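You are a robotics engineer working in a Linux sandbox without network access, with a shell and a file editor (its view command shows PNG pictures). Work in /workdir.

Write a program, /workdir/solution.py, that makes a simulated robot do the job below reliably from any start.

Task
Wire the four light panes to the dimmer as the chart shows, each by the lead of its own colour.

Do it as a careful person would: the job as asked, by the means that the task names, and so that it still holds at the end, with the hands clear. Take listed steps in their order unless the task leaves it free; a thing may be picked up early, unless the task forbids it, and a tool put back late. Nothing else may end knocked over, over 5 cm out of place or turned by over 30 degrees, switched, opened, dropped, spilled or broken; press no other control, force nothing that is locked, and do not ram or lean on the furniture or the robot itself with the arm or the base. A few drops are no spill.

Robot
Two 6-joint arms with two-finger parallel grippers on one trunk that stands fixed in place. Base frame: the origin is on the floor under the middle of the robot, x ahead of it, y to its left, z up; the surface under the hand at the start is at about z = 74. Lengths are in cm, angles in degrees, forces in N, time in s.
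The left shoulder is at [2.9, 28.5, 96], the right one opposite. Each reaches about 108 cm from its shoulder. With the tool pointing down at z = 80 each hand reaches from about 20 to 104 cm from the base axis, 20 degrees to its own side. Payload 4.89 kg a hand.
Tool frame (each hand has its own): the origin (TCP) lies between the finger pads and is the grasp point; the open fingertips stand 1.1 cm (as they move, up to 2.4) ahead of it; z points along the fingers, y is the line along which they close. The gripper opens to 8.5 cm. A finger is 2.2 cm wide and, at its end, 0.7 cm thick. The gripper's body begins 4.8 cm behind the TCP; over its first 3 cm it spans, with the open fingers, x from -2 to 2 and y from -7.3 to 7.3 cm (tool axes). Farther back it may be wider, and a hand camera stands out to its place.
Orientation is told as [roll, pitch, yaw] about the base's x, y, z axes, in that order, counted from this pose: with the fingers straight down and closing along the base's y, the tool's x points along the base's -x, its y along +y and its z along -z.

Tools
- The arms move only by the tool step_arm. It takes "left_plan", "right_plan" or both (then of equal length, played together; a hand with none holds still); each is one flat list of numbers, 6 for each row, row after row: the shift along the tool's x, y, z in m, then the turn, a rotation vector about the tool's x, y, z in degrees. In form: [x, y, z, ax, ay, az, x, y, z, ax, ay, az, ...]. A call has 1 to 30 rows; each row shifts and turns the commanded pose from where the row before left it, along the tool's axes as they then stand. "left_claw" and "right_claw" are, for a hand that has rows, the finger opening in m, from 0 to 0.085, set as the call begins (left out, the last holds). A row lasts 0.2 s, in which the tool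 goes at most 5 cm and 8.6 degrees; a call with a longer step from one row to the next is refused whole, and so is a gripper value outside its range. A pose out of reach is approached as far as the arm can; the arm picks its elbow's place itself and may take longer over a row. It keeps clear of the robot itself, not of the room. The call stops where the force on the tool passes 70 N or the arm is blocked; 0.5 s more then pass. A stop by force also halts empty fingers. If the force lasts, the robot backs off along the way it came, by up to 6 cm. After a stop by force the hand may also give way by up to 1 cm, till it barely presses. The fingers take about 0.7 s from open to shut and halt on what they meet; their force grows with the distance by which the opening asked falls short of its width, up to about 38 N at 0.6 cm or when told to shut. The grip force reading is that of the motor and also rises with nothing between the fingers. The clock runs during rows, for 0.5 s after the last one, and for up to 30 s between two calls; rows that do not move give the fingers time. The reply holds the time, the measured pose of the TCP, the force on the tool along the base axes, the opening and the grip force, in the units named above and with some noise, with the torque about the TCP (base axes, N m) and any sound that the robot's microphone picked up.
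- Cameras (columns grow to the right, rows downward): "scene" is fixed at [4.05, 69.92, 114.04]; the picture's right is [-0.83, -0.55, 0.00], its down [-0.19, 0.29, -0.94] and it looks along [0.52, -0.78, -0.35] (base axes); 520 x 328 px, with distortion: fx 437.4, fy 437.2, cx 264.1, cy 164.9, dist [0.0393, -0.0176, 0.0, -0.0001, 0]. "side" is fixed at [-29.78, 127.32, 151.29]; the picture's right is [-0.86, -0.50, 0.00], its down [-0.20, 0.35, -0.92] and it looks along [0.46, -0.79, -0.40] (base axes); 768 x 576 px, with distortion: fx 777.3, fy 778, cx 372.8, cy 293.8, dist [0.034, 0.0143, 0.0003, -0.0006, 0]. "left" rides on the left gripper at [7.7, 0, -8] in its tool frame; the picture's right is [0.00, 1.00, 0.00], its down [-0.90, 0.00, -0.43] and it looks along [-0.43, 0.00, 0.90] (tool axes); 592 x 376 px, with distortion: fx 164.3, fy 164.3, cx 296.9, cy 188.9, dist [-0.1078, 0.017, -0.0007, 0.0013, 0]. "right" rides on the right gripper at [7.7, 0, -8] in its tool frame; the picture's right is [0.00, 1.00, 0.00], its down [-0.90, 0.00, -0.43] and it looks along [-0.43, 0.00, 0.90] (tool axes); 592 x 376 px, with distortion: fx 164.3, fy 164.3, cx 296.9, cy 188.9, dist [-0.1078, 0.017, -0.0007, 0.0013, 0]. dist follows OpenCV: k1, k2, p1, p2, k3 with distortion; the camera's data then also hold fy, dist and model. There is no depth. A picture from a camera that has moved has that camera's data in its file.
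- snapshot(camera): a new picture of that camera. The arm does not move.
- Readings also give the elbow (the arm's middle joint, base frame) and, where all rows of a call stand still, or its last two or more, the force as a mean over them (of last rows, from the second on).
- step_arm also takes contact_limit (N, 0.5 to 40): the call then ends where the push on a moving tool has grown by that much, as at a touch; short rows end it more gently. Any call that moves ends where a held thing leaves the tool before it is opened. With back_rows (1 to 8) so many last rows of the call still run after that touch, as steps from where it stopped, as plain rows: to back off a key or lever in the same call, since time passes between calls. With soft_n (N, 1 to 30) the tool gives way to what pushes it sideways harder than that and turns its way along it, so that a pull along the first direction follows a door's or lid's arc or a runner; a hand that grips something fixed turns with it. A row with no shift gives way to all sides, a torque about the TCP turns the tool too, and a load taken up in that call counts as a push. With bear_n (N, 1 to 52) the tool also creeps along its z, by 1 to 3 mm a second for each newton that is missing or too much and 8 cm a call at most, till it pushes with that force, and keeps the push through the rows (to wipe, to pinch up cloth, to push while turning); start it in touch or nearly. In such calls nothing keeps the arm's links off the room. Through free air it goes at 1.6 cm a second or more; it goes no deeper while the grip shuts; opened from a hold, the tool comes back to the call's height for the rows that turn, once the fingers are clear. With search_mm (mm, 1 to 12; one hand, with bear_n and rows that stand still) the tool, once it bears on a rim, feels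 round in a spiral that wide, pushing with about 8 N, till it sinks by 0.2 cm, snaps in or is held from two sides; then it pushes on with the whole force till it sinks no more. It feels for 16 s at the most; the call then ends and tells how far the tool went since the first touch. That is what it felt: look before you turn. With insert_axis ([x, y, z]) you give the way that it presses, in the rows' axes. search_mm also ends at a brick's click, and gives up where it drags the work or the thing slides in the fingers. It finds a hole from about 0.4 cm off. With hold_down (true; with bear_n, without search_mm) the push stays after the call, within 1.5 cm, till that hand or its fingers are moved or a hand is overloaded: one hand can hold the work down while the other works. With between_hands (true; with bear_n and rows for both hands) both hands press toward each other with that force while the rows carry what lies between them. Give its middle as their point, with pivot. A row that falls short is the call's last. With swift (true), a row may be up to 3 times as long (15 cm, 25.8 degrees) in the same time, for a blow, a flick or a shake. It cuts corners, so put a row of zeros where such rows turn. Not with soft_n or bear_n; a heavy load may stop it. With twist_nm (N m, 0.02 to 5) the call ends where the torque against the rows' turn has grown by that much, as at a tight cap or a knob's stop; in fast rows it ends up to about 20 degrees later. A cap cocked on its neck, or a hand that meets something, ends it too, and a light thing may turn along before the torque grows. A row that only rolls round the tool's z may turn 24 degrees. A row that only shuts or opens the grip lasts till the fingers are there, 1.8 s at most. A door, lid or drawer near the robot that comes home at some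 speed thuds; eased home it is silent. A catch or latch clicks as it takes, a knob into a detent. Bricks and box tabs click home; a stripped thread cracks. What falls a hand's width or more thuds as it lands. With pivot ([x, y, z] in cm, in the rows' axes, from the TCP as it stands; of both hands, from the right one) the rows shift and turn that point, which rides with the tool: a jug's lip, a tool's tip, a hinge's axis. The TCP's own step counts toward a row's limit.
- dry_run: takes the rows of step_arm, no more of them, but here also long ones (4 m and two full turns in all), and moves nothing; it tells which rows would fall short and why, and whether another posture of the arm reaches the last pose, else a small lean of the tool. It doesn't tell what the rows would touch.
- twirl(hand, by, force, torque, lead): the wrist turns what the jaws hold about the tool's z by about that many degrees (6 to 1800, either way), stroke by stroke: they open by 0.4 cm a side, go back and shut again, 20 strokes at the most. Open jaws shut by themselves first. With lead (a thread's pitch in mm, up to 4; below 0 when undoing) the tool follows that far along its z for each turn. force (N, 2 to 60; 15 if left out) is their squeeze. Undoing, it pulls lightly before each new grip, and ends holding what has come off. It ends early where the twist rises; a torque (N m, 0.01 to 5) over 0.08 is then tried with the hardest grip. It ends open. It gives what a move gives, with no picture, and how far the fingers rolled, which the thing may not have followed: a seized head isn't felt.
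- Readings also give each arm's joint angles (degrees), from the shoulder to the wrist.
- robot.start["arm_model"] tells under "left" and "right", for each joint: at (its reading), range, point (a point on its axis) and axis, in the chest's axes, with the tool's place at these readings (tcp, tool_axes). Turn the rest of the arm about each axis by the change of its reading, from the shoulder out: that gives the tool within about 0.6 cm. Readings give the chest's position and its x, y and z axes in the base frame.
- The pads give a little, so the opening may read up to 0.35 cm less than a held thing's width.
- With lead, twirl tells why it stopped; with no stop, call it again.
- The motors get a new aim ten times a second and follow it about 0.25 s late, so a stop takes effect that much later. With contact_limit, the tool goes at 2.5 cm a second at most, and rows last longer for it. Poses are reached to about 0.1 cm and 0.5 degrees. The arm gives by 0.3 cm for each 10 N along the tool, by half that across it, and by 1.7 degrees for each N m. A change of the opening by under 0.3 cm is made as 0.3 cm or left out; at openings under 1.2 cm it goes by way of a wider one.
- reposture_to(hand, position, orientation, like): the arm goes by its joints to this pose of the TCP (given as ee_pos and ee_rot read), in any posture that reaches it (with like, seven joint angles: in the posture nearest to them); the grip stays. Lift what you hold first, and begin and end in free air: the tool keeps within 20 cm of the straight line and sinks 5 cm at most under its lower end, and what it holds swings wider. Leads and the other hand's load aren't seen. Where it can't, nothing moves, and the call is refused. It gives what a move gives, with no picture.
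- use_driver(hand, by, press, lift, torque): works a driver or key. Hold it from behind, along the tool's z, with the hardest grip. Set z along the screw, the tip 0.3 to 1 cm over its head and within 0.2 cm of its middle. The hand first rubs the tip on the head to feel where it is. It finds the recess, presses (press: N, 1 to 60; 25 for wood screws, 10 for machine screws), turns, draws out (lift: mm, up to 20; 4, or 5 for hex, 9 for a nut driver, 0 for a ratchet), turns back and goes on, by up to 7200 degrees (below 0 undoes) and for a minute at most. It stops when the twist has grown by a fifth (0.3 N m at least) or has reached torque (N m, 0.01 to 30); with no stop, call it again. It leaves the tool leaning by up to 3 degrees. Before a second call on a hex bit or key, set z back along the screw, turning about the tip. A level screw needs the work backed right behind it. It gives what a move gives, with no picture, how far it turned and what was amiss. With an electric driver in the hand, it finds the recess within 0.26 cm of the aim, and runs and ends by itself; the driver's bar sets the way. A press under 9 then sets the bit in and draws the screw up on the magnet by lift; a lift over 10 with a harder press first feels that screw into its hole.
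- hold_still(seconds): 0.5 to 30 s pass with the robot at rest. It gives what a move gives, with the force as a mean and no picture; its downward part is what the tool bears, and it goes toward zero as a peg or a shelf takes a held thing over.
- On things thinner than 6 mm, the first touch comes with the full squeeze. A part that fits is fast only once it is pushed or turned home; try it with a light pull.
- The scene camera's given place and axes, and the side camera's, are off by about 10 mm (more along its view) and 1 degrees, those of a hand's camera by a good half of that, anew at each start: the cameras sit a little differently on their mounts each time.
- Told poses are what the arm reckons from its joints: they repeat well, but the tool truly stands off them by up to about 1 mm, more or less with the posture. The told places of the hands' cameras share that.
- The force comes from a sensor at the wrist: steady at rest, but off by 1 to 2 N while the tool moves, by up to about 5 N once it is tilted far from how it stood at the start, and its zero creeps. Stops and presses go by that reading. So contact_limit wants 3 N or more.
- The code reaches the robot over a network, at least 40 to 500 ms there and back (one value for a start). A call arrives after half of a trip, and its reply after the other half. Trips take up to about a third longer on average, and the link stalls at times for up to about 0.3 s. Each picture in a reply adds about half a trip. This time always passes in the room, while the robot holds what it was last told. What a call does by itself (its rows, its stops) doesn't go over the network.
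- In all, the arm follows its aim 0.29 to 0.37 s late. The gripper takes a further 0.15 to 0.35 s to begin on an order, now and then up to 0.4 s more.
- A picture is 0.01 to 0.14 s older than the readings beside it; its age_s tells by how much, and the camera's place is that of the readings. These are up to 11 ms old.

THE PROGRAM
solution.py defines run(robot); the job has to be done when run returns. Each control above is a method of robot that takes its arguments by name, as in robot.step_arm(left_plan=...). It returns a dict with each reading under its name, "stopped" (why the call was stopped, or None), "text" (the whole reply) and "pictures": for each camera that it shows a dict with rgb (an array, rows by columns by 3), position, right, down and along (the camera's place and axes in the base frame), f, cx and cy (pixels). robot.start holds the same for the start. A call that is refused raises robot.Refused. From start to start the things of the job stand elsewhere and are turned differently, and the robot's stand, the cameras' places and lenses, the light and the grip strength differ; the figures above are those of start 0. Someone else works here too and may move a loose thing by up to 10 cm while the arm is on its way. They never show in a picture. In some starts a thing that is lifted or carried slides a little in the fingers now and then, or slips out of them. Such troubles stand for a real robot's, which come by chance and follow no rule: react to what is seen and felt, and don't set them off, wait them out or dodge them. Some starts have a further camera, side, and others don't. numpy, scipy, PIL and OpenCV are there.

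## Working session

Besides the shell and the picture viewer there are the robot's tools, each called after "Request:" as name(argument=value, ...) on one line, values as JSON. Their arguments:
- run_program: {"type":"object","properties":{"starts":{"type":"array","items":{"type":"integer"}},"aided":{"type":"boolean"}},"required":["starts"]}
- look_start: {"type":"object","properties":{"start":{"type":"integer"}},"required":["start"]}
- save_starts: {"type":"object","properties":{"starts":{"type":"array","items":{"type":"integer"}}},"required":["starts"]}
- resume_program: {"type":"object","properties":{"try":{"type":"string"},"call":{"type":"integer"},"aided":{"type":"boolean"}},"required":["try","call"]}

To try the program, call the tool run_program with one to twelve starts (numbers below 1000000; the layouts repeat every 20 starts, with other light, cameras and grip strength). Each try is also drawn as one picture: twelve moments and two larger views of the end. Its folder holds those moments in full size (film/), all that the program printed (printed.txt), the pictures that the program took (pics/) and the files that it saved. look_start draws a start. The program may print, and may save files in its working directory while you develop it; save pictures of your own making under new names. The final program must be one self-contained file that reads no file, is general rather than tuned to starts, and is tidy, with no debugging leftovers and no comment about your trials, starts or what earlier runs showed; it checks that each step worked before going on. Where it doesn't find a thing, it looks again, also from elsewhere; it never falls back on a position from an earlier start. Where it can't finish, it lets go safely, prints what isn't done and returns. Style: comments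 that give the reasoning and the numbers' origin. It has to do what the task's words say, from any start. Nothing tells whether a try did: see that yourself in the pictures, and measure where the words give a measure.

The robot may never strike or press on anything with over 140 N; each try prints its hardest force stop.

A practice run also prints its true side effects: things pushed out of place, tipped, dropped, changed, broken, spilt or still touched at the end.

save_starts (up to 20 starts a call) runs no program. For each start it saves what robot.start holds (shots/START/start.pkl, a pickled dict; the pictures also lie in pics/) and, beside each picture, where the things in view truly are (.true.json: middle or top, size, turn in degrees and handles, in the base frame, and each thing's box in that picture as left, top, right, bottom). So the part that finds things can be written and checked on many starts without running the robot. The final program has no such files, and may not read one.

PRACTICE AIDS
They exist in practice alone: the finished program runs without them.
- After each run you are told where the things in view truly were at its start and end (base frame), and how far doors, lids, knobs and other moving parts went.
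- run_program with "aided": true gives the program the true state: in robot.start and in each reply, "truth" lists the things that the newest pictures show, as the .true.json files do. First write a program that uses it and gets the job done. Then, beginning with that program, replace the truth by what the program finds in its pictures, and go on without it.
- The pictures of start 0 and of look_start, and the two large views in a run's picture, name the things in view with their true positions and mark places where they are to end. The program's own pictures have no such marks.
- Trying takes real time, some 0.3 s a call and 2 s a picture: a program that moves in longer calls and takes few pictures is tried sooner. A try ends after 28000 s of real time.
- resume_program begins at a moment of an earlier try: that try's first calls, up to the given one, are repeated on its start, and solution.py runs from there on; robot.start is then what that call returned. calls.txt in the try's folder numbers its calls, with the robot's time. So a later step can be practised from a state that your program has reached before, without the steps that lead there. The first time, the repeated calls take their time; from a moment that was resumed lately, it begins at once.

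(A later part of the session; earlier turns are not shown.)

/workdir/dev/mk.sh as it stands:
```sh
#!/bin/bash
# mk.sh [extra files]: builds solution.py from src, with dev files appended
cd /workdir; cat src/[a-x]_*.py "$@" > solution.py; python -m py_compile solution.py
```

Request:
resume_program(try="057_start406", call=377)

```text
start 406: the program ran to its end; ended at 794 s after 6 calls; force stops 0; side effects: none; picture: runs/067_start406/film.png
truly, at the start (base frame, cm): green lead middle [48.5, -19.1, 74.3]; green plug middle [47.3, -5.6, 74.6], turned -109.0 degrees; green plug middle [52.1, -4.2, 74.6], turned -178.0 degrees; amber lead middle [36.8, 27.0, 74.2]; amber plug middle [34.6, 12.6, 74.5], turned 14.0 degrees; amber plug middle [39.4, 12.6, 74.5], turned 5.0 degrees; red lead middle [48.0, 26.5, 74.2]; red plug middle [45.5, 12.1, 74.5], turned 13.0 degrees; red plug middle [50.3, 12.1, 74.5], turned 5.0 degrees; blue lead middle [48.9, -7.6, 74.2]; blue plug middle [38.4, 2.5, 74.5], turned 37.0 degrees; blue plug middle [42.3, 5.4, 74.5], turned 42.0 degrees; red and blue screen middle [61.6, -23.9, 83.9], turned -98.0 degrees; green and amber screen middle [63.4, 24.4, 83.9], turned -103.0 degrees; wiring chart middle [83.4, 1.5, 91.3], turned -99.0 degrees; dimmer middle [62.2, 0.2, 77.3], turned -95.0 degrees
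truly, at the end (base frame, cm): green lead middle [45.7, 18.3, 75.7]; green plug middle [59.0, 30.7, 78.2], turned 74.0 degrees; green plug middle [56.7, 3.0, 78.2], turned 82.0 degrees; amber lead middle [44.3, 5.4, 76.3]; amber plug middle [55.9, -6.1, 78.2], turned -88.0 degrees; amber plug middle [56.7, 20.7, 78.2], turned 78.0 degrees; red lead middle [44.3, -5.6, 76.2]; red plug middle [56.6, -18.1, 78.2], turned -104.0 degrees; red plug middle [57.1, 7.6, 78.2], turned 85.0 degrees; blue lead middle [48.7, -10.0, 75.2]; blue plug middle [42.1, -3.0, 74.6], turned -18.0 degrees; blue plug middle [38.1, -4.2, 74.6], turned 32.0 degrees; dimmer middle [62.2, 0.2, 77.3], turned -95.0 degrees; red and blue screen middle [61.6, -23.9, 83.9], turned -98.0 degrees; green and amber screen middle [63.4, 24.4, 83.9], turned -103.0 degrees; wiring chart middle [83.4, 1.5, 91.3], turned -99.0 degrees
calls 6 real 16
```

```bash
cd /workdir && cut -c1-190 runs/067_start406/log.txt; dev/mk.sh dev/dbg.py
```

```text
> rise ()
  #1 t783/8 R 9r [42.48,-3.69,89.46] [-0.1,0.3,84.6] F[1.1,0.5,-0.8] g2.24 {'cl': 3} STOP row 3 (right hand): limit
  #2 t784/10 R 2r [42.47,-3.66,85.05] [0.0,0.3,84.6] F[0.6,0.3,0.8] g2.24  
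  #3 t786/11 R 2r [46.45,-3.66,84.99] [0.0,0.3,84.6] F[-0.1,0.1,0.3] g2.24 {'cl': 4.5} 
  #4 t794/15 R 9r [46.40,-3.72,101.97] [0.0,0.3,84.6] F[0.8,0.2,0.2] g2.24 {'cl': 3} 
  #5 snap scene
  #6 snap right
```

Request:
run_program(starts=[466,486,440,454,428,425,436,439,424,427,431,429])

```text
start 466: the program ran to its end; ended at 1716 s after 751 calls; force stops 0; side effects: none; picture: runs/068_start466/film.png
truly, at the start (base frame, cm): green lead middle [48.5, -19.1, 74.3]; green plug middle [47.3, -5.6, 74.6], turned -109.0 degrees; green plug middle [52.1, -4.2, 74.6], turned -178.0 degrees; amber lead middle [36.8, 27.0, 74.2]; amber plug middle [34.6, 12.6, 74.5], turned 14.0 degrees; amber plug middle [39.4, 12.6, 74.5], turned 5.0 degrees; red lead middle [48.0, 26.5, 74.2]; red plug middle [45.5, 12.1, 74.5], turned 13.0 degrees; red plug middle [50.3, 12.1, 74.5], turned 5.0 degrees; blue lead middle [48.9, -7.6, 74.2]; blue plug middle [38.4, 2.5, 74.5], turned 37.0 degrees; blue plug middle [42.3, 5.4, 74.5], turned 42.0 degrees; green and amber screen middle [63.4, 24.4, 83.9], turned -103.0 degrees; red and blue screen middle [61.6, -23.9, 83.9], turned -98.0 degrees; brass thumb nut middle [65.5, 40.0, 74.7], turned 90.0 degrees; wiring chart middle [83.4, 1.5, 91.3], turned -99.0 degrees
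truly, at the end (base frame, cm): green lead middle [45.0, 17.0, 76.0]; green plug middle [58.4, 28.6, 78.2], turned -98.0 degrees; green plug middle [56.7, 3.0, 78.2], turned 84.0 degrees; amber lead middle [43.4, 7.0, 75.8]; amber plug middle [55.9, -6.1, 78.2], turned -99.0 degrees; amber plug middle [56.3, 18.7, 78.2], turned -108.0 degrees; red lead middle [44.6, -3.0, 76.7]; red plug middle [56.6, -18.1, 78.2], turned 80.0 degrees; red plug middle [57.1, 7.6, 78.2], turned 108.0 degrees; blue lead middle [51.3, -11.3, 76.5]; blue plug middle [56.4, -1.5, 78.2], turned 85.0 degrees; blue plug middle [55.3, -28.2, 78.2], turned 76.0 degrees
#447 carry: a cord holds the hand back
#487 carry: a cord holds the hand back
#527 take: the fingers shut to 0.0 cm, which is not the plug's width
#586 take: the fingers shut to 0.0 cm, which is not the plug's width
#606 carry: a cord holds the hand back
#631 carry: a cord holds the hand back
#655 take: the fingers shut to 0.04 cm, which is not the plug's width
All four panes are wired as the chart shows.
calls 751 real 1568

start 486: the program ran to its end; ended at 1319 s after 584 calls; force stops 0; side effects: none; picture: runs/068_start486/film.png
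truly, at the start (base frame, cm): green lead middle [48.5, -19.1, 74.3]; green plug middle [47.3, -5.6, 74.6], turned -109.0 degrees; green plug middle [52.1, -4.2, 74.6], turned -178.0 degrees; amber lead middle [36.8, 27.0, 74.2]; amber plug middle [34.6, 12.6, 74.5], turned 14.0 degrees; amber plug middle [39.4, 12.6, 74.5], turned 5.0 degrees; red lead middle [48.0, 26.5, 74.2]; red plug middle [45.5, 12.1, 74.5], turned 13.0 degrees; red plug middle [50.3, 12.1, 74.5], turned 5.0 degrees; blue lead middle [48.9, -7.6, 74.2]; blue plug middle [38.4, 2.5, 74.5], turned 37.0 degrees; blue plug middle [42.3, 5.4, 74.5], turned 42.0 degrees; green and amber screen middle [63.4, 24.4, 83.9], turned -103.0 degrees; red and blue screen middle [61.6, -23.9, 83.9], turned -98.0 degrees; brass thumb nut middle [65.5, 40.0, 74.7], turned 90.0 degrees; brass thumb nut middle [60.0, 43.0, 74.7], turned 90.0 degrees
truly, at the end (base frame, cm): green lead middle [45.8, 18.2, 75.6]; green plug middle [59.1, 30.6, 78.2], turned 64.0 degrees; green plug middle [56.7, 3.0, 78.2], turned -72.0 degrees; amber lead middle [44.5, 5.1, 76.4]; amber plug middle [56.0, -6.1, 78.2], turned -98.0 degrees; amber plug middle [56.7, 20.7, 78.2], turned 79.0 degrees; red lead middle [44.3, -5.6, 76.1]; red plug middle [56.6, -18.1, 78.2], turned -106.0 degrees; red plug middle [57.2, 7.6, 78.2], turned 88.0 degrees; blue lead middle [44.9, -14.4, 77.0]; blue plug middle [55.3, -28.2, 78.2], turned -91.0 degrees; blue plug middle [56.4, -1.6, 78.2], turned -94.0 degrees
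#397 carry: a cord holds the hand back
All four panes are wired as the chart shows.
calls 584 real 1287

start 440: the program ran to its end; ended at 1471 s after 584 calls; force stops 0; side effects: none; picture: runs/068_start440/film.png
truly, at the start (base frame, cm): green lead middle [50.3, -19.3, 74.3]; green plug middle [45.2, -5.6, 74.5], turned -157.0 degrees; green plug middle [50.0, -4.9, 74.5], turned -173.0 degrees; amber lead middle [41.4, 29.3, 74.2]; amber plug middle [34.2, 16.6, 74.5], turned -8.0 degrees; amber plug middle [38.7, 15.0, 74.5], turned -16.0 degrees; red lead middle [43.6, 16.9, 74.2]; red plug middle [41.2, 2.5, 74.5], turned 38.0 degrees; red plug middle [45.4, 4.8, 74.5], turned 40.0 degrees; blue lead middle [44.3, -23.5, 74.3]; blue plug middle [35.6, -11.7, 74.5], turned 27.0 degrees; blue plug middle [40.0, -9.7, 74.5], turned 25.0 degrees; green and amber screen middle [65.5, 23.7, 83.9], turned -90.0 degrees; red and blue screen middle [64.3, -23.9, 83.9], turned -85.0 degrees; brass thumb nut middle [65.5, 40.0, 74.7], turned 90.0 degrees; wiring chart middle [84.9, 5.4, 91.3], turned -87.0 degrees
truly, at the end (base frame, cm): green lead middle [47.5, 14.8, 75.9]; green plug middle [59.9, 28.8, 78.2], turned 87.0 degrees; green plug middle [58.4, 1.9, 78.2], turned -91.0 degrees; amber lead middle [46.4, 6.1, 75.8]; amber plug middle [58.4, -7.3, 78.2], turned -93.0 degrees; amber plug middle [59.9, 18.6, 78.2], turned -91.0 degrees; red lead middle [54.5, -4.1, 78.5]; red plug middle [58.6, 6.5, 78.2], turned -96.0 degrees; red plug middle [58.1, -19.3, 78.2], turned 125.0 degrees; blue lead middle [50.5, -18.7, 76.4]; blue plug middle [58.4, -2.7, 78.2], turned -92.0 degrees; blue plug middle [59.0, -29.4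, 78.2], turned -85.0 degrees
#428 carry: a cord holds the hand back
All four panes are wired as the chart shows.
calls 584 real 1358

start 454: the program ran to its end; ended at 1457 s after 683 calls; force stops 0; side effects: none; picture: runs/068_start454/film.png
truly, at the start (base frame, cm): green lead middle [50.9, -23.6, 74.2]; green plug middle [42.8, -11.5, 74.5], turned 71.0 degrees; green plug middle [47.2, -9.5, 74.5], turned 27.0 degrees; amber lead middle [38.3, 15.4, 74.2]; amber plug middle [35.7, 1.1, 74.5], turned 12.0 degrees; amber plug middle [40.5, 1.0, 74.5], turned 4.0 degrees; red lead middle [50.5, 15.6, 74.2]; red plug middle [50.1, 1.1, 74.5], turned 27.0 degrees; red plug middle [54.9, 1.8, 74.5], turned 14.0 degrees; blue lead middle [34.1, -28.9, 74.2]; blue plug middle [32.8, -14.4, 74.5], turned 147.0 degrees; blue plug middle [37.6, -14.8, 74.5], turned -1.0 degrees; red and blue screen middle [60.3, -23.1, 84.0], turned -86.0 degrees; green and amber screen middle [65.3, 23.9, 83.9], turned -88.0 degrees; dimmer middle [64.7, 0.0, 77.3], turned -87.0 degrees; brass thumb nut middle [65.5, 40.0, 74.7], turned 90.0 degrees
truly, at the end (base frame, cm): green lead middle [54.4, 13.8, 76.6]; green plug middle [59.5, 28.7, 78.2], turned -87.0 degrees; green plug middle [58.8, 2.0, 78.2], turned 93.0 degrees; amber lead middle [47.0, 5.3, 75.9]; amber plug middle [59.4, -7.2, 78.2], turned 97.0 degrees; amber plug middle [59.9, 18.5, 78.2], turned 95.0 degrees; red lead middle [44.5, -3.1, 75.5]; red plug middle [53.3, -19.1, 78.2], turned 103.0 degrees; red plug middle [58.5, 6.6, 78.2], turned 95.0 degrees; blue lead middle [44.5, -15.6, 75.9]; blue plug middle [59.1, -2.6, 78.2], turned 94.0 degrees; blue plug middle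 [54.6, -29.2, 78.2], turned -62.0 degrees
#357 find_hole: the plug slipped out
#425 carry: a cord holds the hand back
#445 carry: a cord holds the hand back
All four panes are wired as the chart shows.
calls 683 real 1449

start 428: the program ran to its end; ended at 1680 s after 685 calls; force stops 0; side effects: none; picture: runs/068_start428/film.png
truly, at the start (base frame, cm): green lead middle [36.8, -25.5, 74.4]; green plug middle [42.1, -12.0, 74.5], turned 156.0 degrees; green plug middle [45.9, -14.2, 74.6], turned -25.0 degrees; amber lead middle [50.8, 10.0, 74.2]; amber plug middle [41.1, -0.9, 74.5], turned -26.0 degrees; amber plug middle [45.2, -3.5, 74.5], turned -28.0 degrees; red lead middle [41.3, 28.6, 74.2]; red plug middle [40.6, 14.0, 74.5], turned 21.0 degrees; red plug middle [45.4, 14.6, 74.5], turned 12.0 degrees; blue lead middle [35.6, -26.8, 74.3]; blue plug middle [27.0, -14.8, 74.5], turned 117.0 degrees; blue plug middle [31.3, -13.1, 74.5], turned 22.0 degrees; green and amber screen middle [56.6, 24.1, 84.0], turned -77.0 degrees; red and blue screen middle [60.4, -24.5, 83.9], turned -91.0 degrees; wiring chart middle [78.1, -10.1, 91.3], turned -88.0 degrees; brass thumb nut middle [60.5, 40.0, 74.7], turned 90.0 degrees
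truly, at the end (base frame, cm): green lead middle [43.6, 10.1, 76.6]; green plug middle [49.5, 27.4, 78.2], turned 104.0 degrees; green plug middle [54.0, 3.0, 78.2], turned 79.0 degrees; amber lead middle [39.7, 6.3, 75.9]; amber plug middle [52.2, -6.0, 78.2], turned -102.0 degrees; amber plug middle [52.1, 17.6, 78.2], turned -77.0 degrees; red lead middle [45.0, -1.0, 76.6]; red plug middle [54.8, -19.2, 78.2], turned -94.0 degrees; red plug middle [54.8, 7.5, 78.2], turned 81.0 degrees; blue lead middle [46.0, -10.8, 76.4]; blue plug middle [53.1, -1.5, 78.2], turned -101.0 degrees; blue plug middle [54.5, -29.4, 78.2], turned 90.0 degrees
#323 take: the fingers shut to 0.0 cm, which is not the plug's width
#341 take: the fingers shut to 0.05 cm, which is not the plug's width
#359 take: the fingers shut to 0.0 cm, which is not the plug's width
#534 carry: a cord holds the hand back
#575 carry: a cord holds the hand back
All four panes are wired as the chart shows.
calls 685 real 1733

start 425: the program ran to its end; ended at 1180 s after 513 calls; force stops 0; side effects: none; picture: runs/068_start425/film.png
truly, at the start (base frame, cm): green lead middle [45.7, -25.3, 74.2]; green plug middle [38.9, -13.3, 74.5], turned -164.0 degrees; green plug middle [42.8, -10.6, 74.5], turned 36.0 degrees; amber lead middle [41.0, 15.0, 74.2]; amber plug middle [31.6, 3.9, 74.5], turned -18.0 degrees; amber plug middle [35.7, 1.5, 74.5], turned -26.0 degrees; red lead middle [52.3, 21.6, 74.2]; red plug middle [49.2, 7.3, 74.5], turned 47.0 degrees; red plug middle [54.0, 7.1, 74.5], turned 0.0 degrees; blue lead middle [23.8, -25.9, 73.9]; blue plug middle [25.8, -11.5, 74.5], turned -18.0 degrees; blue plug middle [30.4, -13.0, 74.5], turned -18.0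 degrees; red and blue screen middle [58.4, -23.4, 83.9], turned -88.0 degrees; green and amber screen middle [56.1, 24.9, 84.0], turned -67.0 degrees; wiring chart middle [77.9, -9.4, 91.3], turned -89.0 degrees; brass thumb nut middle [60.5, 40.0, 74.7], turned 90.0 degrees
truly, at the end (base frame, cm): green lead middle [39.6, 12.8, 75.9]; green plug middle [49.0, 27.8, 78.2], turned 103.0 degrees; green plug middle [55.4, 2.3, 78.2], turned -89.0 degrees; amber lead middle [41.3, 4.9, 76.2]; amber plug middle [55.3, -6.9, 78.2], turned -88.0 degrees; amber plug middle [52.8, 18.4, 78.2], turned 114.0 degrees; red lead middle [41.4, -5.2, 75.8]; red plug middle [52.6, -18.4, 78.2], turned 96.0 degrees; red plug middle [55.3, 6.9, 78.2], turned 90.0 degrees; blue lead middle [41.5, -15.1, 76.1]; blue plug middle [55.3, -2.3, 78.2], turned -85.0 degrees; blue plug middle [52.9, -28.6, 78.2], turned -88.0 degrees
#191 take: the fingers shut to 1.09 cm, which is not the plug's width
All four panes are wired as the chart shows.
calls 513 real 1065

start 436: the program ran to its end; ended at 1349 s after 584 calls; force stops 0; side effects: none; picture: runs/068_start436/film.png
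truly, at the start (base frame, cm): green lead middle [51.4, -23.3, 74.2]; green plug middle [45.7, -10.9, 74.5], turned -168.0 degrees; green plug middle [49.8, -8.5, 74.5], turned 32.0 degrees; amber lead middle [47.0, 32.6, 74.2]; amber plug middle [47.7, 18.1, 74.5], turned 25.0 degrees; amber plug middle [52.4, 19.1, 74.5], turned 17.0 degrees; red lead middle [55.6, 13.5, 74.2]; red plug middle [49.1, 0.5, 74.5], turned 128.0 degrees; red plug middle [53.7, -0.9, 74.5], turned -8.0 degrees; blue lead middle [34.8, -21.6, 74.2]; blue plug middle [33.4, -7.1, 74.5], turned 147.0 degrees; blue plug middle [38.1, -7.4, 74.5], turned 0.0 degrees; red and blue screen middle [60.7, -22.1, 83.9], turned -80.0 degrees; green and amber screen middle [65.0, 23.8, 83.9], turned -86.0 degrees; brass thumb nut middle [65.5, 40.0, 74.7], turned 90.0 degrees; wiring chart middle [79.8, 1.2, 91.3], turned -87.0 degrees
truly, at the end (base frame, cm): green lead middle [45.5, 16.5, 75.7]; green plug middle [59.0, 28.5, 78.2], turned 79.0 degrees; green plug middle [57.6, 3.1, 78.2], turned -86.0 degrees; amber lead middle [46.0, 6.3, 75.7]; amber plug middle [58.0, -6.1, 78.2], turned -92.0 degrees; amber plug middle [59.7, 18.3, 78.2], turned -88.0 degrees; red lead middle [50.1, -3.4, 76.7]; red plug middle [57.4, 7.7, 78.2], turned -85.0 degrees; red plug middle [54.2, -18.0, 78.2], turned -80.0 degrees; blue lead middle [44.3, -15.2, 75.8]; blue plug middle [57.7, -1.5, 78.2], turned 90.0 degrees; blue plug middle [55.9, -28.1, 78.2], turned -72.0 degrees
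All four panes are wired as the chart shows.
calls 584 real 1247

start 439: the program ran to its end; ended at 1305 s after 551 calls; force stops 0; side effects: none; picture: runs/068_start439/film.png
truly, at the start (base frame, cm): green lead middle [37.5, -31.9, 74.2]; green plug middle [38.9, -17.4, 74.5], turned 130.0 degrees; green plug middle [43.5, -18.6, 74.5], turned -11.0 degrees; amber lead middle [49.6, 2.8, 74.2]; amber plug middle [38.9, -7.0, 74.5], turned -34.0 degrees; amber plug middle [42.6, -9.9, 74.5], turned 141.0 degrees; red lead middle [52.7, 25.1, 74.2]; red plug middle [43.7, 13.6, 74.5], turned -23.0 degrees; red plug middle [47.9, 11.3, 74.5], turned 149.0 degrees; blue lead middle [30.0, -21.1, 74.2]; blue plug middle [28.4, -6.6, 74.5], turned 148.0 degrees; blue plug middle [33.2, -6.9, 74.5], turned 0.0 degrees; green and amber screen middle [59.0, 18.4, 84.0], turned -91.0 degrees; red and blue screen middle [59.2, -28.3, 83.9], turned -90.0 degrees; dimmer middle [58.8, -5.1, 77.4], turned -84.0 degrees; brass thumb nut middle [60.5, 35.0, 74.7], turned 90.0 degrees
truly, at the end (base frame, cm): green lead middle [41.2, 10.9, 75.9]; green plug middle [53.6, 23.2, 78.2], turned 84.0 degrees; green plug middle [53.0, -3.3, 78.2], turned -84.0 degrees; amber lead middle [46.8, 2.2, 76.0]; amber plug middle [53.6, 13.0, 78.2], turned 89.0 degrees; amber plug middle [53.8, -12.4, 78.2], turned -86.0 degrees; red lead middle [41.2, -8.0, 75.6]; red plug middle [53.4, -23.3, 78.2], turned -142.0 degrees; red plug middle [52.6, 1.3, 78.2], turned 97.0 degrees; blue lead middle [40.7, -21.1, 75.8]; blue plug middle [53.4, -7.9, 78.2], turned 79.0 degrees; blue plug middle [53.5, -33.5, 78.2], turned -86.0 degrees
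All four panes are wired as the chart shows.
calls 551 real 1187

start 424: the program ran to its end; ended at 1950 s after 846 calls; force stops 0; side effects: lp amber lead a on the floor; lp amber lead b on the floor; picture: runs/068_start424/film.png
truly, at the start (base frame, cm): green lead middle [41.4, -29.3, 74.3]; green plug middle [42.1, -14.8, 74.5], turned -11.0 degrees; green plug middle [46.8, -15.7, 74.5], turned -7.0 degrees; amber lead middle [39.4, 14.3, 74.2]; amber plug middle [29.8, 3.5, 74.5], turned -6.0 degrees; amber plug middle [33.7, 0.8, 74.5], turned -16.0 degrees; red lead middle [44.8, 19.6, 74.3]; red plug middle [40.0, 5.9, 74.6], turned -25.0 degrees; red plug middle [44.7, 5.0, 74.5], turned -7.0 degrees; blue lead middle [39.2, -31.8, 74.4]; blue plug middle [33.0, -18.5, 74.5], turned 38.0 degrees; blue plug middle [37.7, -17.5, 74.6], turned 10.0 degrees; green and amber screen middle [57.7, 23.7, 83.9], turned -84.0 degrees; red and blue screen middle [57.1, -23.5, 83.9], turned -103.0 degrees; brass thumb nut middle [60.5, 40.0, 74.7], turned 90.0 degrees; lantern roof middle [72.5, 44.5, 75.6], turned -90.0 degrees
truly, at the end (base frame, cm): green lead middle [44.9, 8.8, 76.0]; green plug middle [51.5, 28.1, 78.2], turned -77.0 degrees; green plug middle [54.8, 2.7, 78.2], turned -87.0 degrees; amber lead middle [24.2, -14.3, 2.7]; amber plug middle [20.5, -21.9, 0.6], turned 93.0 degrees; amber plug middle [10.0, -18.6, 2.5], turned 24.0 degrees; red lead middle [42.4, -5.2, 76.0]; red plug middle [52.7, -17.2, 78.2], turned 80.0 degrees; red plug middle [54.5, 7.3, 78.2], turned 91.0 degrees; blue lead middle [45.6, -11.3, 75.7]; blue plug middle [50.3, -27.1, 78.2], turned 74.0 degrees; blue plug middle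 [55.0, -1.9, 78.2], turned 93.0 degrees
#576 push_home: the plug did not latch
#691 carry: a cord holds the hand back
Giving up: no plug was found that can be taken
Not done: the amber lead in dimmer socket 4; the amber lead in its pane's socket.
calls 846 real 2193

start 427: the program ran to its end; ended at 1303 s after 517 calls; force stops 0; side effects: none; picture: runs/068_start427/film.png
truly, at the start (base frame, cm): green lead middle [35.0, -25.3, 74.3]; green plug middle [39.4, -11.8, 74.5], turned 160.0 degrees; green plug middle [43.9, -13.5, 74.5], turned 145.0 degrees; amber lead middle [25.5, 28.4, 74.2]; amber plug middle [28.0, 14.0, 74.5], turned -161.0 degrees; amber plug middle [32.5, 15.7, 74.5], turned -161.0 degrees; red lead middle [52.7, 18.1, 74.2]; red plug middle [46.5, 5.0, 74.5], turned -2.0 degrees; red plug middle [51.1, 3.7, 74.5], turned -12.0 degrees; blue lead middle [33.3, -18.5, 74.2]; blue plug middle [30.8, -3.6, 74.5], turned 175.0 degrees; blue plug middle [35.5, -4.7, 74.5], turned 0.0 degrees; red and blue screen middle [53.1, -23.7, 83.9], turned -91.0 degrees; green and amber screen middle [57.0, 22.9, 84.0], turned -79.0 degrees; wiring chart middle [78.8, -8.1, 91.3], turned -79.0 degrees; brass thumb nut middle [60.5, 40.0, 74.7], turned 90.0 degrees
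truly, at the end (base frame, cm): green lead middle [39.4, 12.7, 75.7]; green plug middle [50.6, 26.8, 78.2], turned 99.0 degrees; green plug middle [53.8, 1.8, 78.2], turned 78.0 degrees; amber lead middle [39.6, 4.5, 75.9]; amber plug middle [52.9, -7.4, 78.2], turned -107.0 degrees; amber plug middle [52.5, 16.8, 78.2], turned 143.0 degrees; red lead middle [38.6, -3.9, 75.7]; red plug middle [47.4, -18.5, 78.2], turned 128.0 degrees; red plug middle [54.1, 6.4, 78.2], turned 101.0 degrees; blue lead middle [39.8, -13.8, 76.2]; blue plug middle [53.3, -2.8, 78.2], turned 84.0 degrees; blue plug middle [47.4, -28.7, 78.2], turned 89.0 degrees
All four panes are wired as the chart shows.
calls 517 real 1183

start 431: the program ran to its end; ended at 1240 s after 544 calls; force stops 0; side effects: none; picture: runs/068_start431/film.png
truly, at the start (base frame, cm): green lead middle [45.2, -20.3, 74.2]; green plug middle [39.6, -6.9, 74.6], turned -115.0 degrees; green plug middle [44.3, -5.7, 74.5], turned 27.0 degrees; amber lead middle [38.1, 22.2, 74.3]; amber plug middle [32.1, 8.6, 74.5], turned 163.0 degrees; amber plug middle [36.6, 8.0, 74.5], turned -10.0 degrees; red lead middle [41.7, 24.8, 74.4]; red plug middle [42.9, 10.6, 74.5], turned 4.0 degrees; red plug middle [48.2, 11.5, 74.5], turned 15.0 degrees; blue lead middle [39.6, -13.1, 74.3]; blue plug middle [29.4, -2.7, 74.5], turned -147.0 degrees; blue plug middle [33.2, 0.0, 74.5], turned -147.0 degrees; red and blue screen middle [55.6, -30.8, 83.9], turned -112.0 degrees; green and amber screen middle [59.4, 18.4, 83.9], turned -93.0 degrees; dimmer middle [59.7, -5.1, 77.3], turned -89.0 degrees; wiring chart middle [78.3, -5.4, 91.3], turned -106.0 degrees
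truly, at the end (base frame, cm): green lead middle [49.8, 4.9, 77.0]; green plug middle [54.0, 23.8, 78.2], turned -92.0 degrees; green plug middle [53.9, -3.0, 78.2], turned -79.0 degrees; amber lead middle [41.2, 0.7, 75.8]; amber plug middle [54.1, -12.1, 78.2], turned -89.0 degrees; amber plug middle [53.4, 13.6, 78.2], turned 88.0 degrees; red lead middle [43.1, -4.9, 75.9]; red plug middle [52.1, -23.9, 78.2], turned 70.0 degrees; red plug middle [53.8, 1.7, 78.2], turned -89.0 degrees; blue lead middle [46.6, -15.5, 76.3]; blue plug middle [54.0, -7.5, 78.2], turned -90.0 degrees; blue plug middle [48.5, -33.4, 78.2], turned -107.0 degrees; red and blue screen middle [55.6, -30.8, 83.9], turned -112.0 degrees
#359 carry: a cord holds the hand back
All four panes are wired as the chart shows.
calls 544 real 1240

start 429: the program ran to its end; ended at 1234 s after 557 calls; force stops 0; side effects: none; picture: runs/068_start429/film.png
truly, at the start (base frame, cm): green lead middle [45.4, -21.9, 74.2]; green plug middle [42.7, -7.5, 74.5], turned 146.0 degrees; green plug middle [47.5, -7.4, 74.5], turned 5.0 degrees; amber lead middle [28.0, 23.8, 74.3]; amber plug middle [28.0, 8.6, 74.5], turned 12.0 degrees; amber plug middle [31.0, 10.7, 74.5], turned -172.0 degrees; red lead middle [34.6, 17.3, 74.2]; red plug middle [38.8, 3.4, 74.5], turned 28.0 degrees; red plug middle [43.1, 5.4, 74.5], turned 32.0 degrees; blue lead middle [23.1, -15.2, 72.9]; blue plug middle [26.9, -1.2, 74.5], turned -28.0 degrees; blue plug middle [31.1, -3.7, 74.5], turned -27.0 degrees; red and blue screen middle [56.2, -23.2, 83.9], turned -83.0 degrees; green and amber screen middle [59.7, 23.3, 83.9], turned -93.0 degrees; wiring chart middle [76.7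, -6.2, 91.3], turned -98.0 degrees; dimmer middle [59.7, -0.3, 77.3], turned -91.0 degrees
truly, at the end (base frame, cm): green lead middle [42.9, 11.7, 75.9]; green plug middle [54.2, 28.6, 78.2], turned -90.0 degrees; green plug middle [54.0, 2.0, 78.2], turned -89.0 degrees; amber lead middle [41.2, 5.7, 75.7]; amber plug middle [54.0, -7.2, 78.2], turned 180.0 degrees; amber plug middle [53.7, 18.4, 78.2], turned -95.0 degrees; red lead middle [42.8, -4.1, 76.3]; red plug middle [54.1, 6.6, 78.2], turned 90.0 degrees; red plug middle [50.0, -18.8, 78.2], turned 99.0 degrees; blue lead middle [40.2, -15.6, 75.7]; blue plug middle [54.0, -2.6, 78.2], turned 79.0 degrees; blue plug middle [51.1, -29.0, 78.2], turned -83.0 degrees
#213 take: the fingers shut to 0.0 cm, which is not the plug's width
#455 carry: a cord holds the hand back
#457 carry: a cord holds the hand back
All four panes are wired as the chart shows.
calls 557 real 1149
```

```bash
cd /workdir && cat runs/068_start424/log.txt | tail -120 && ls runs/068_start424
```

```text
> haul_in (blue)
< haul_in False 
  #795 t1840/2025 R 8r [35.93,-37.86,118.01] [-0.2,-0.1,-0.4] F[0.5,0.1,1.1] g2.24 {'right_claw': 0.022} 
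  #796 t1843/2028 L 8r [36.02,37.96,117.98] [0.3,0.1,0.3] F[-0.9,-1.3,-1.3] g2.16 {'left_claw': 0.022} 
> look_over ((47 14 24))
  #797 t1846/2032 L 12r [40.06,14.31,91.11] [-0.1,-39.9,-0.1] F[-2.0,-2.2,-0.8] g8.52 {'left_claw': 0.085} 
  #798 t1849/2036 R 12r [40.00,-13.63,91.02] [-0.1,-40.1,0.1] F[2.0,-2.4,0.9] g8.52 {'right_claw': 0.085} 
  #799 snap left
  #800 snap right
< follow_box True Box(white [56.04,0.42,78.24] 3.5 [1, 0, 2])
< follow_box True Box(red [52.53,-22.40,78.27] -13.5 [0, 1])
< follow_box True Box(green [53.12,23.17,78.24] 6.4 [0])
  #801 t1854/2043 L 8r [46.99,14.41,98.01] [-0.2,-0.2,-0.1] F[-0.9,-2.0,-1.3] g8.52 {'left_claw': 0.085} 
  #802 t1856/2046 R 8r [46.96,-13.55,97.95] [0.0,0.1,0.3] F[0.4,-0.3,0.7] g8.52 {'right_claw': 0.085} 
  #803 snap left
  #804 snap right
< choose None 
> haul_in (red)
< haul_in False 
> haul_in (amber)
< haul_in False 
> haul_in (green)
< haul_in False 
> haul_in (blue)
< haul_in False 
  #805 t1860/2053 R 11r [35.91,-37.89,118.06] [0.1,-0.1,0.0] F[0.6,-0.1,0.7] g2.2 {'right_claw': 0.022} 
  #806 t1864/2057 L 11r [35.95,37.93,118.06] [0.2,0.2,0.3] F[-1.1,-1.5,-1.7] g2.24 {'left_claw': 0.022} 
> look_over ((38 9 22))
  #807 t1867/2061 L 12r [40.04,14.42,91.10] [-0.2,-40.0,-0.2] F[-1.5,-1.3,-0.9] g8.52 {'left_claw': 0.085} 
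  #808 t1870/2066 R 12r [40.06,-13.71,90.96] [0.0,-39.8,-0.3] F[1.1,-2.3,1.8] g8.52 {'right_claw': 0.085} 
  #809 snap left
  #810 snap right
< follow_box True Box(white [56.04,0.44,78.22] 3.5 [1, 0, 2])
< follow_box True Box(red [52.53,-22.39,78.26] -13.6 [0, 1])
< follow_box True Box(green [53.11,23.16,78.25] 6.3 [0])
  #811 t1874/2074 L 8r [38.06,9.38,95.94] [0.1,-0.1,0.1] F[-1.5,-1.0,-0.8] g8.52 {'left_claw': 0.085} 
  #812 t1877/2077 R 8r [37.96,-8.51,95.99] [-0.2,-0.1,0.0] F[-0.1,-0.8,0.9] g8.52 {'right_claw': 0.085} 
  #813 snap left
  #814 snap right
< choose None 
> haul_in (red)
< haul_in False 
> haul_in (amber)
< haul_in False 
> haul_in (green)
< haul_in False 
> haul_in (blue)
< haul_in False 
  #815 t1882/2086 R 12r [36.07,-38.02,117.98] [0.0,0.1,0.1] F[0.7,0.8,0.9] g2.16 {'right_claw': 0.022} 
  #816 t1885/2090 L 12r [36.00,38.00,117.96] [0.0,-0.1,0.0] F[-0.7,-1.1,-0.6] g2.16 {'left_claw': 0.022} 
> look_over ((50 26 28))
  #817 t1888/2094 L 12r [39.90,14.39,91.02] [0.0,-39.9,0.0] F[-1.6,-3.1,-0.7] g8.48 {'left_claw': 0.085} 
  #818 t1891/2098 R 12r [40.15,-13.51,91.10] [0.0,-40.1,-0.2] F[1.8,-2.1,1.0] g8.52 {'right_claw': 0.085} 
  #819 snap left
  #820 snap right
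< follow_box True Box(white [56.03,0.42,78.21] 3.6 [1, 0, 2])
< follow_box True Box(red [52.47,-22.39,78.26] -13.7 [0, 1])
< follow_box True Box(green [53.11,23.16,78.24] 6.4 [0])
  #821 t1896/2106 R 8r [49.99,-25.60,101.95] [0.1,0.0,0.3] F[0.0,0.6,1.2] g8.52 {'right_claw': 0.085} 
  #822 t1898/2108 L 7r [50.00,26.44,102.02] [0.0,0.2,-0.2] F[-1.3,-1.6,-1.3] g8.48 {'left_claw': 0.085} 
  #823 snap left
  #824 snap right
< choose None 
> haul_in (red)
< haul_in False 
> haul_in (amber)
< haul_in False 
> haul_in (green)
< haul_in False 
> haul_in (blue)
< haul_in False 
  #825 t1902/2116 R 9r [36.01,-37.93,118.04] [0.1,0.0,0.3] F[0.3,0.3,0.7] g2.16 {'right_claw': 0.022} 
  #826 t1905/2120 L 9r [35.92,37.95,118.02] [-0.2,0.1,-0.1] F[-1.5,-1.7,-1.5] g2.2 {'left_claw': 0.022} 
> look_over ((55 9 28))
  #827 t1908/2124 L 12r [40.29,14.51,90.92] [0.4,-39.9,-0.1] F[-1.8,-2.0,-0.3] g8.52 {'left_claw': 0.085} 
  #828 t1912/2128 R 12r [40.03,-13.69,91.02] [-0.3,-40.0,0.3] F[1.4,-1.9,1.5] g8.52 {'right_claw': 0.085} 
  #829 snap left
  #830 snap right
< follow_box True Box(white [56.04,0.43,78.23] 3.5 [1, 0, 2])
< follow_box True Box(red [52.51,-22.40,78.27] -13.6 [0, 1])
< follow_box True Box(green [53.10,23.18,78.26] 6.5 [0])
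  #831 t1916/2138 L 8r [54.92,9.53,102.06] [0.0,-0.2,0.1] F[-1.8,-1.8,-1.1] g8.52 {'left_claw': 0.085} 
  #832 t1919/2141 R 8r [54.95,-8.67,102.01] [0.2,-0.2,-0.1] F[0.5,0.0,1.0] g8.52 {'right_claw': 0.085} 
  #833 snap left
  #834 snap right
> blind_grasp (Plug(amber [66.36,12.22,74.55] h-102 s0.56))
< choose None 
> haul_in (red)
< haul_in False 
> haul_in (amber)
< haul_in False 
> haul_in (green)
< haul_in False 
> haul_in (blue)
< haul_in False 
  #835 t1928/2159 R 12r [36.09,-37.83,118.12] [0.0,0.4,0.0] F[0.2,-0.1,0.5] g2.24 {'right_claw': 0.022} 
  #836 t1931/2163 L 12r [36.03,38.00,117.93] [-0.2,0.0,0.1] F[-0.1,-1.4,-1.6] g2.2 {'left_claw': 0.022} 
> look_over ((38 26 26))
  #837 t1934/2168 L 12r [39.94,14.43,90.97] [0.3,-39.8,-0.4] F[-2.2,-2.8,-1.6] g8.52 {'left_claw': 0.085} 
  #838 t1937/2172 R 12r [40.10,-13.64,90.97] [0.0,-40.2,-0.2] F[1.4,-2.0,1.5] g8.52 {'right_claw': 0.085} 
  #839 snap left
  #840 snap right
< follow_box True Box(white [56.03,0.42,78.23] 3.5 [1, 0, 2])
< follow_box True Box(red [52.51,-22.40,78.27] -13.6 [0, 1])
< follow_box True Box(green [53.13,23.17,78.23] 6.5 [0])
  #841 t1942/2180 L 8r [37.95,26.41,100.02] [-0.2,0.0,0.0] F[-0.4,-2.0,-1.4] g8.52 {'left_claw': 0.085} 
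  #842 t1944/2183 R 8r [38.02,-25.54,100.03] [0.0,0.0,0.2] F[-1.0,0.2,1.4] g8.52 {'right_claw': 0.085} 
  #843 snap left
  #844 snap right
< choose None 
> haul_in (red)
< haul_in False 
> haul_in (amber)
< haul_in False 
> haul_in (green)
< haul_in False 
> haul_in (blue)
< haul_in False 
  #845 t1948/2190 R 8r [36.06,-38.01,118.05] [0.1,0.0,0.3] F[-0.5,0.7,0.8] g2.24 {'right_claw': 0.022} 
  #846 t1950/2193 L 8r [35.96,38.00,117.95] [0.0,0.0,0.0] F[-0.6,-1.5,-0.7] g2.24 {'left_claw': 0.022} 
calls.txt
film
film.png
log.txt
looks.pkl
pics
printed.txt
solution.py
```

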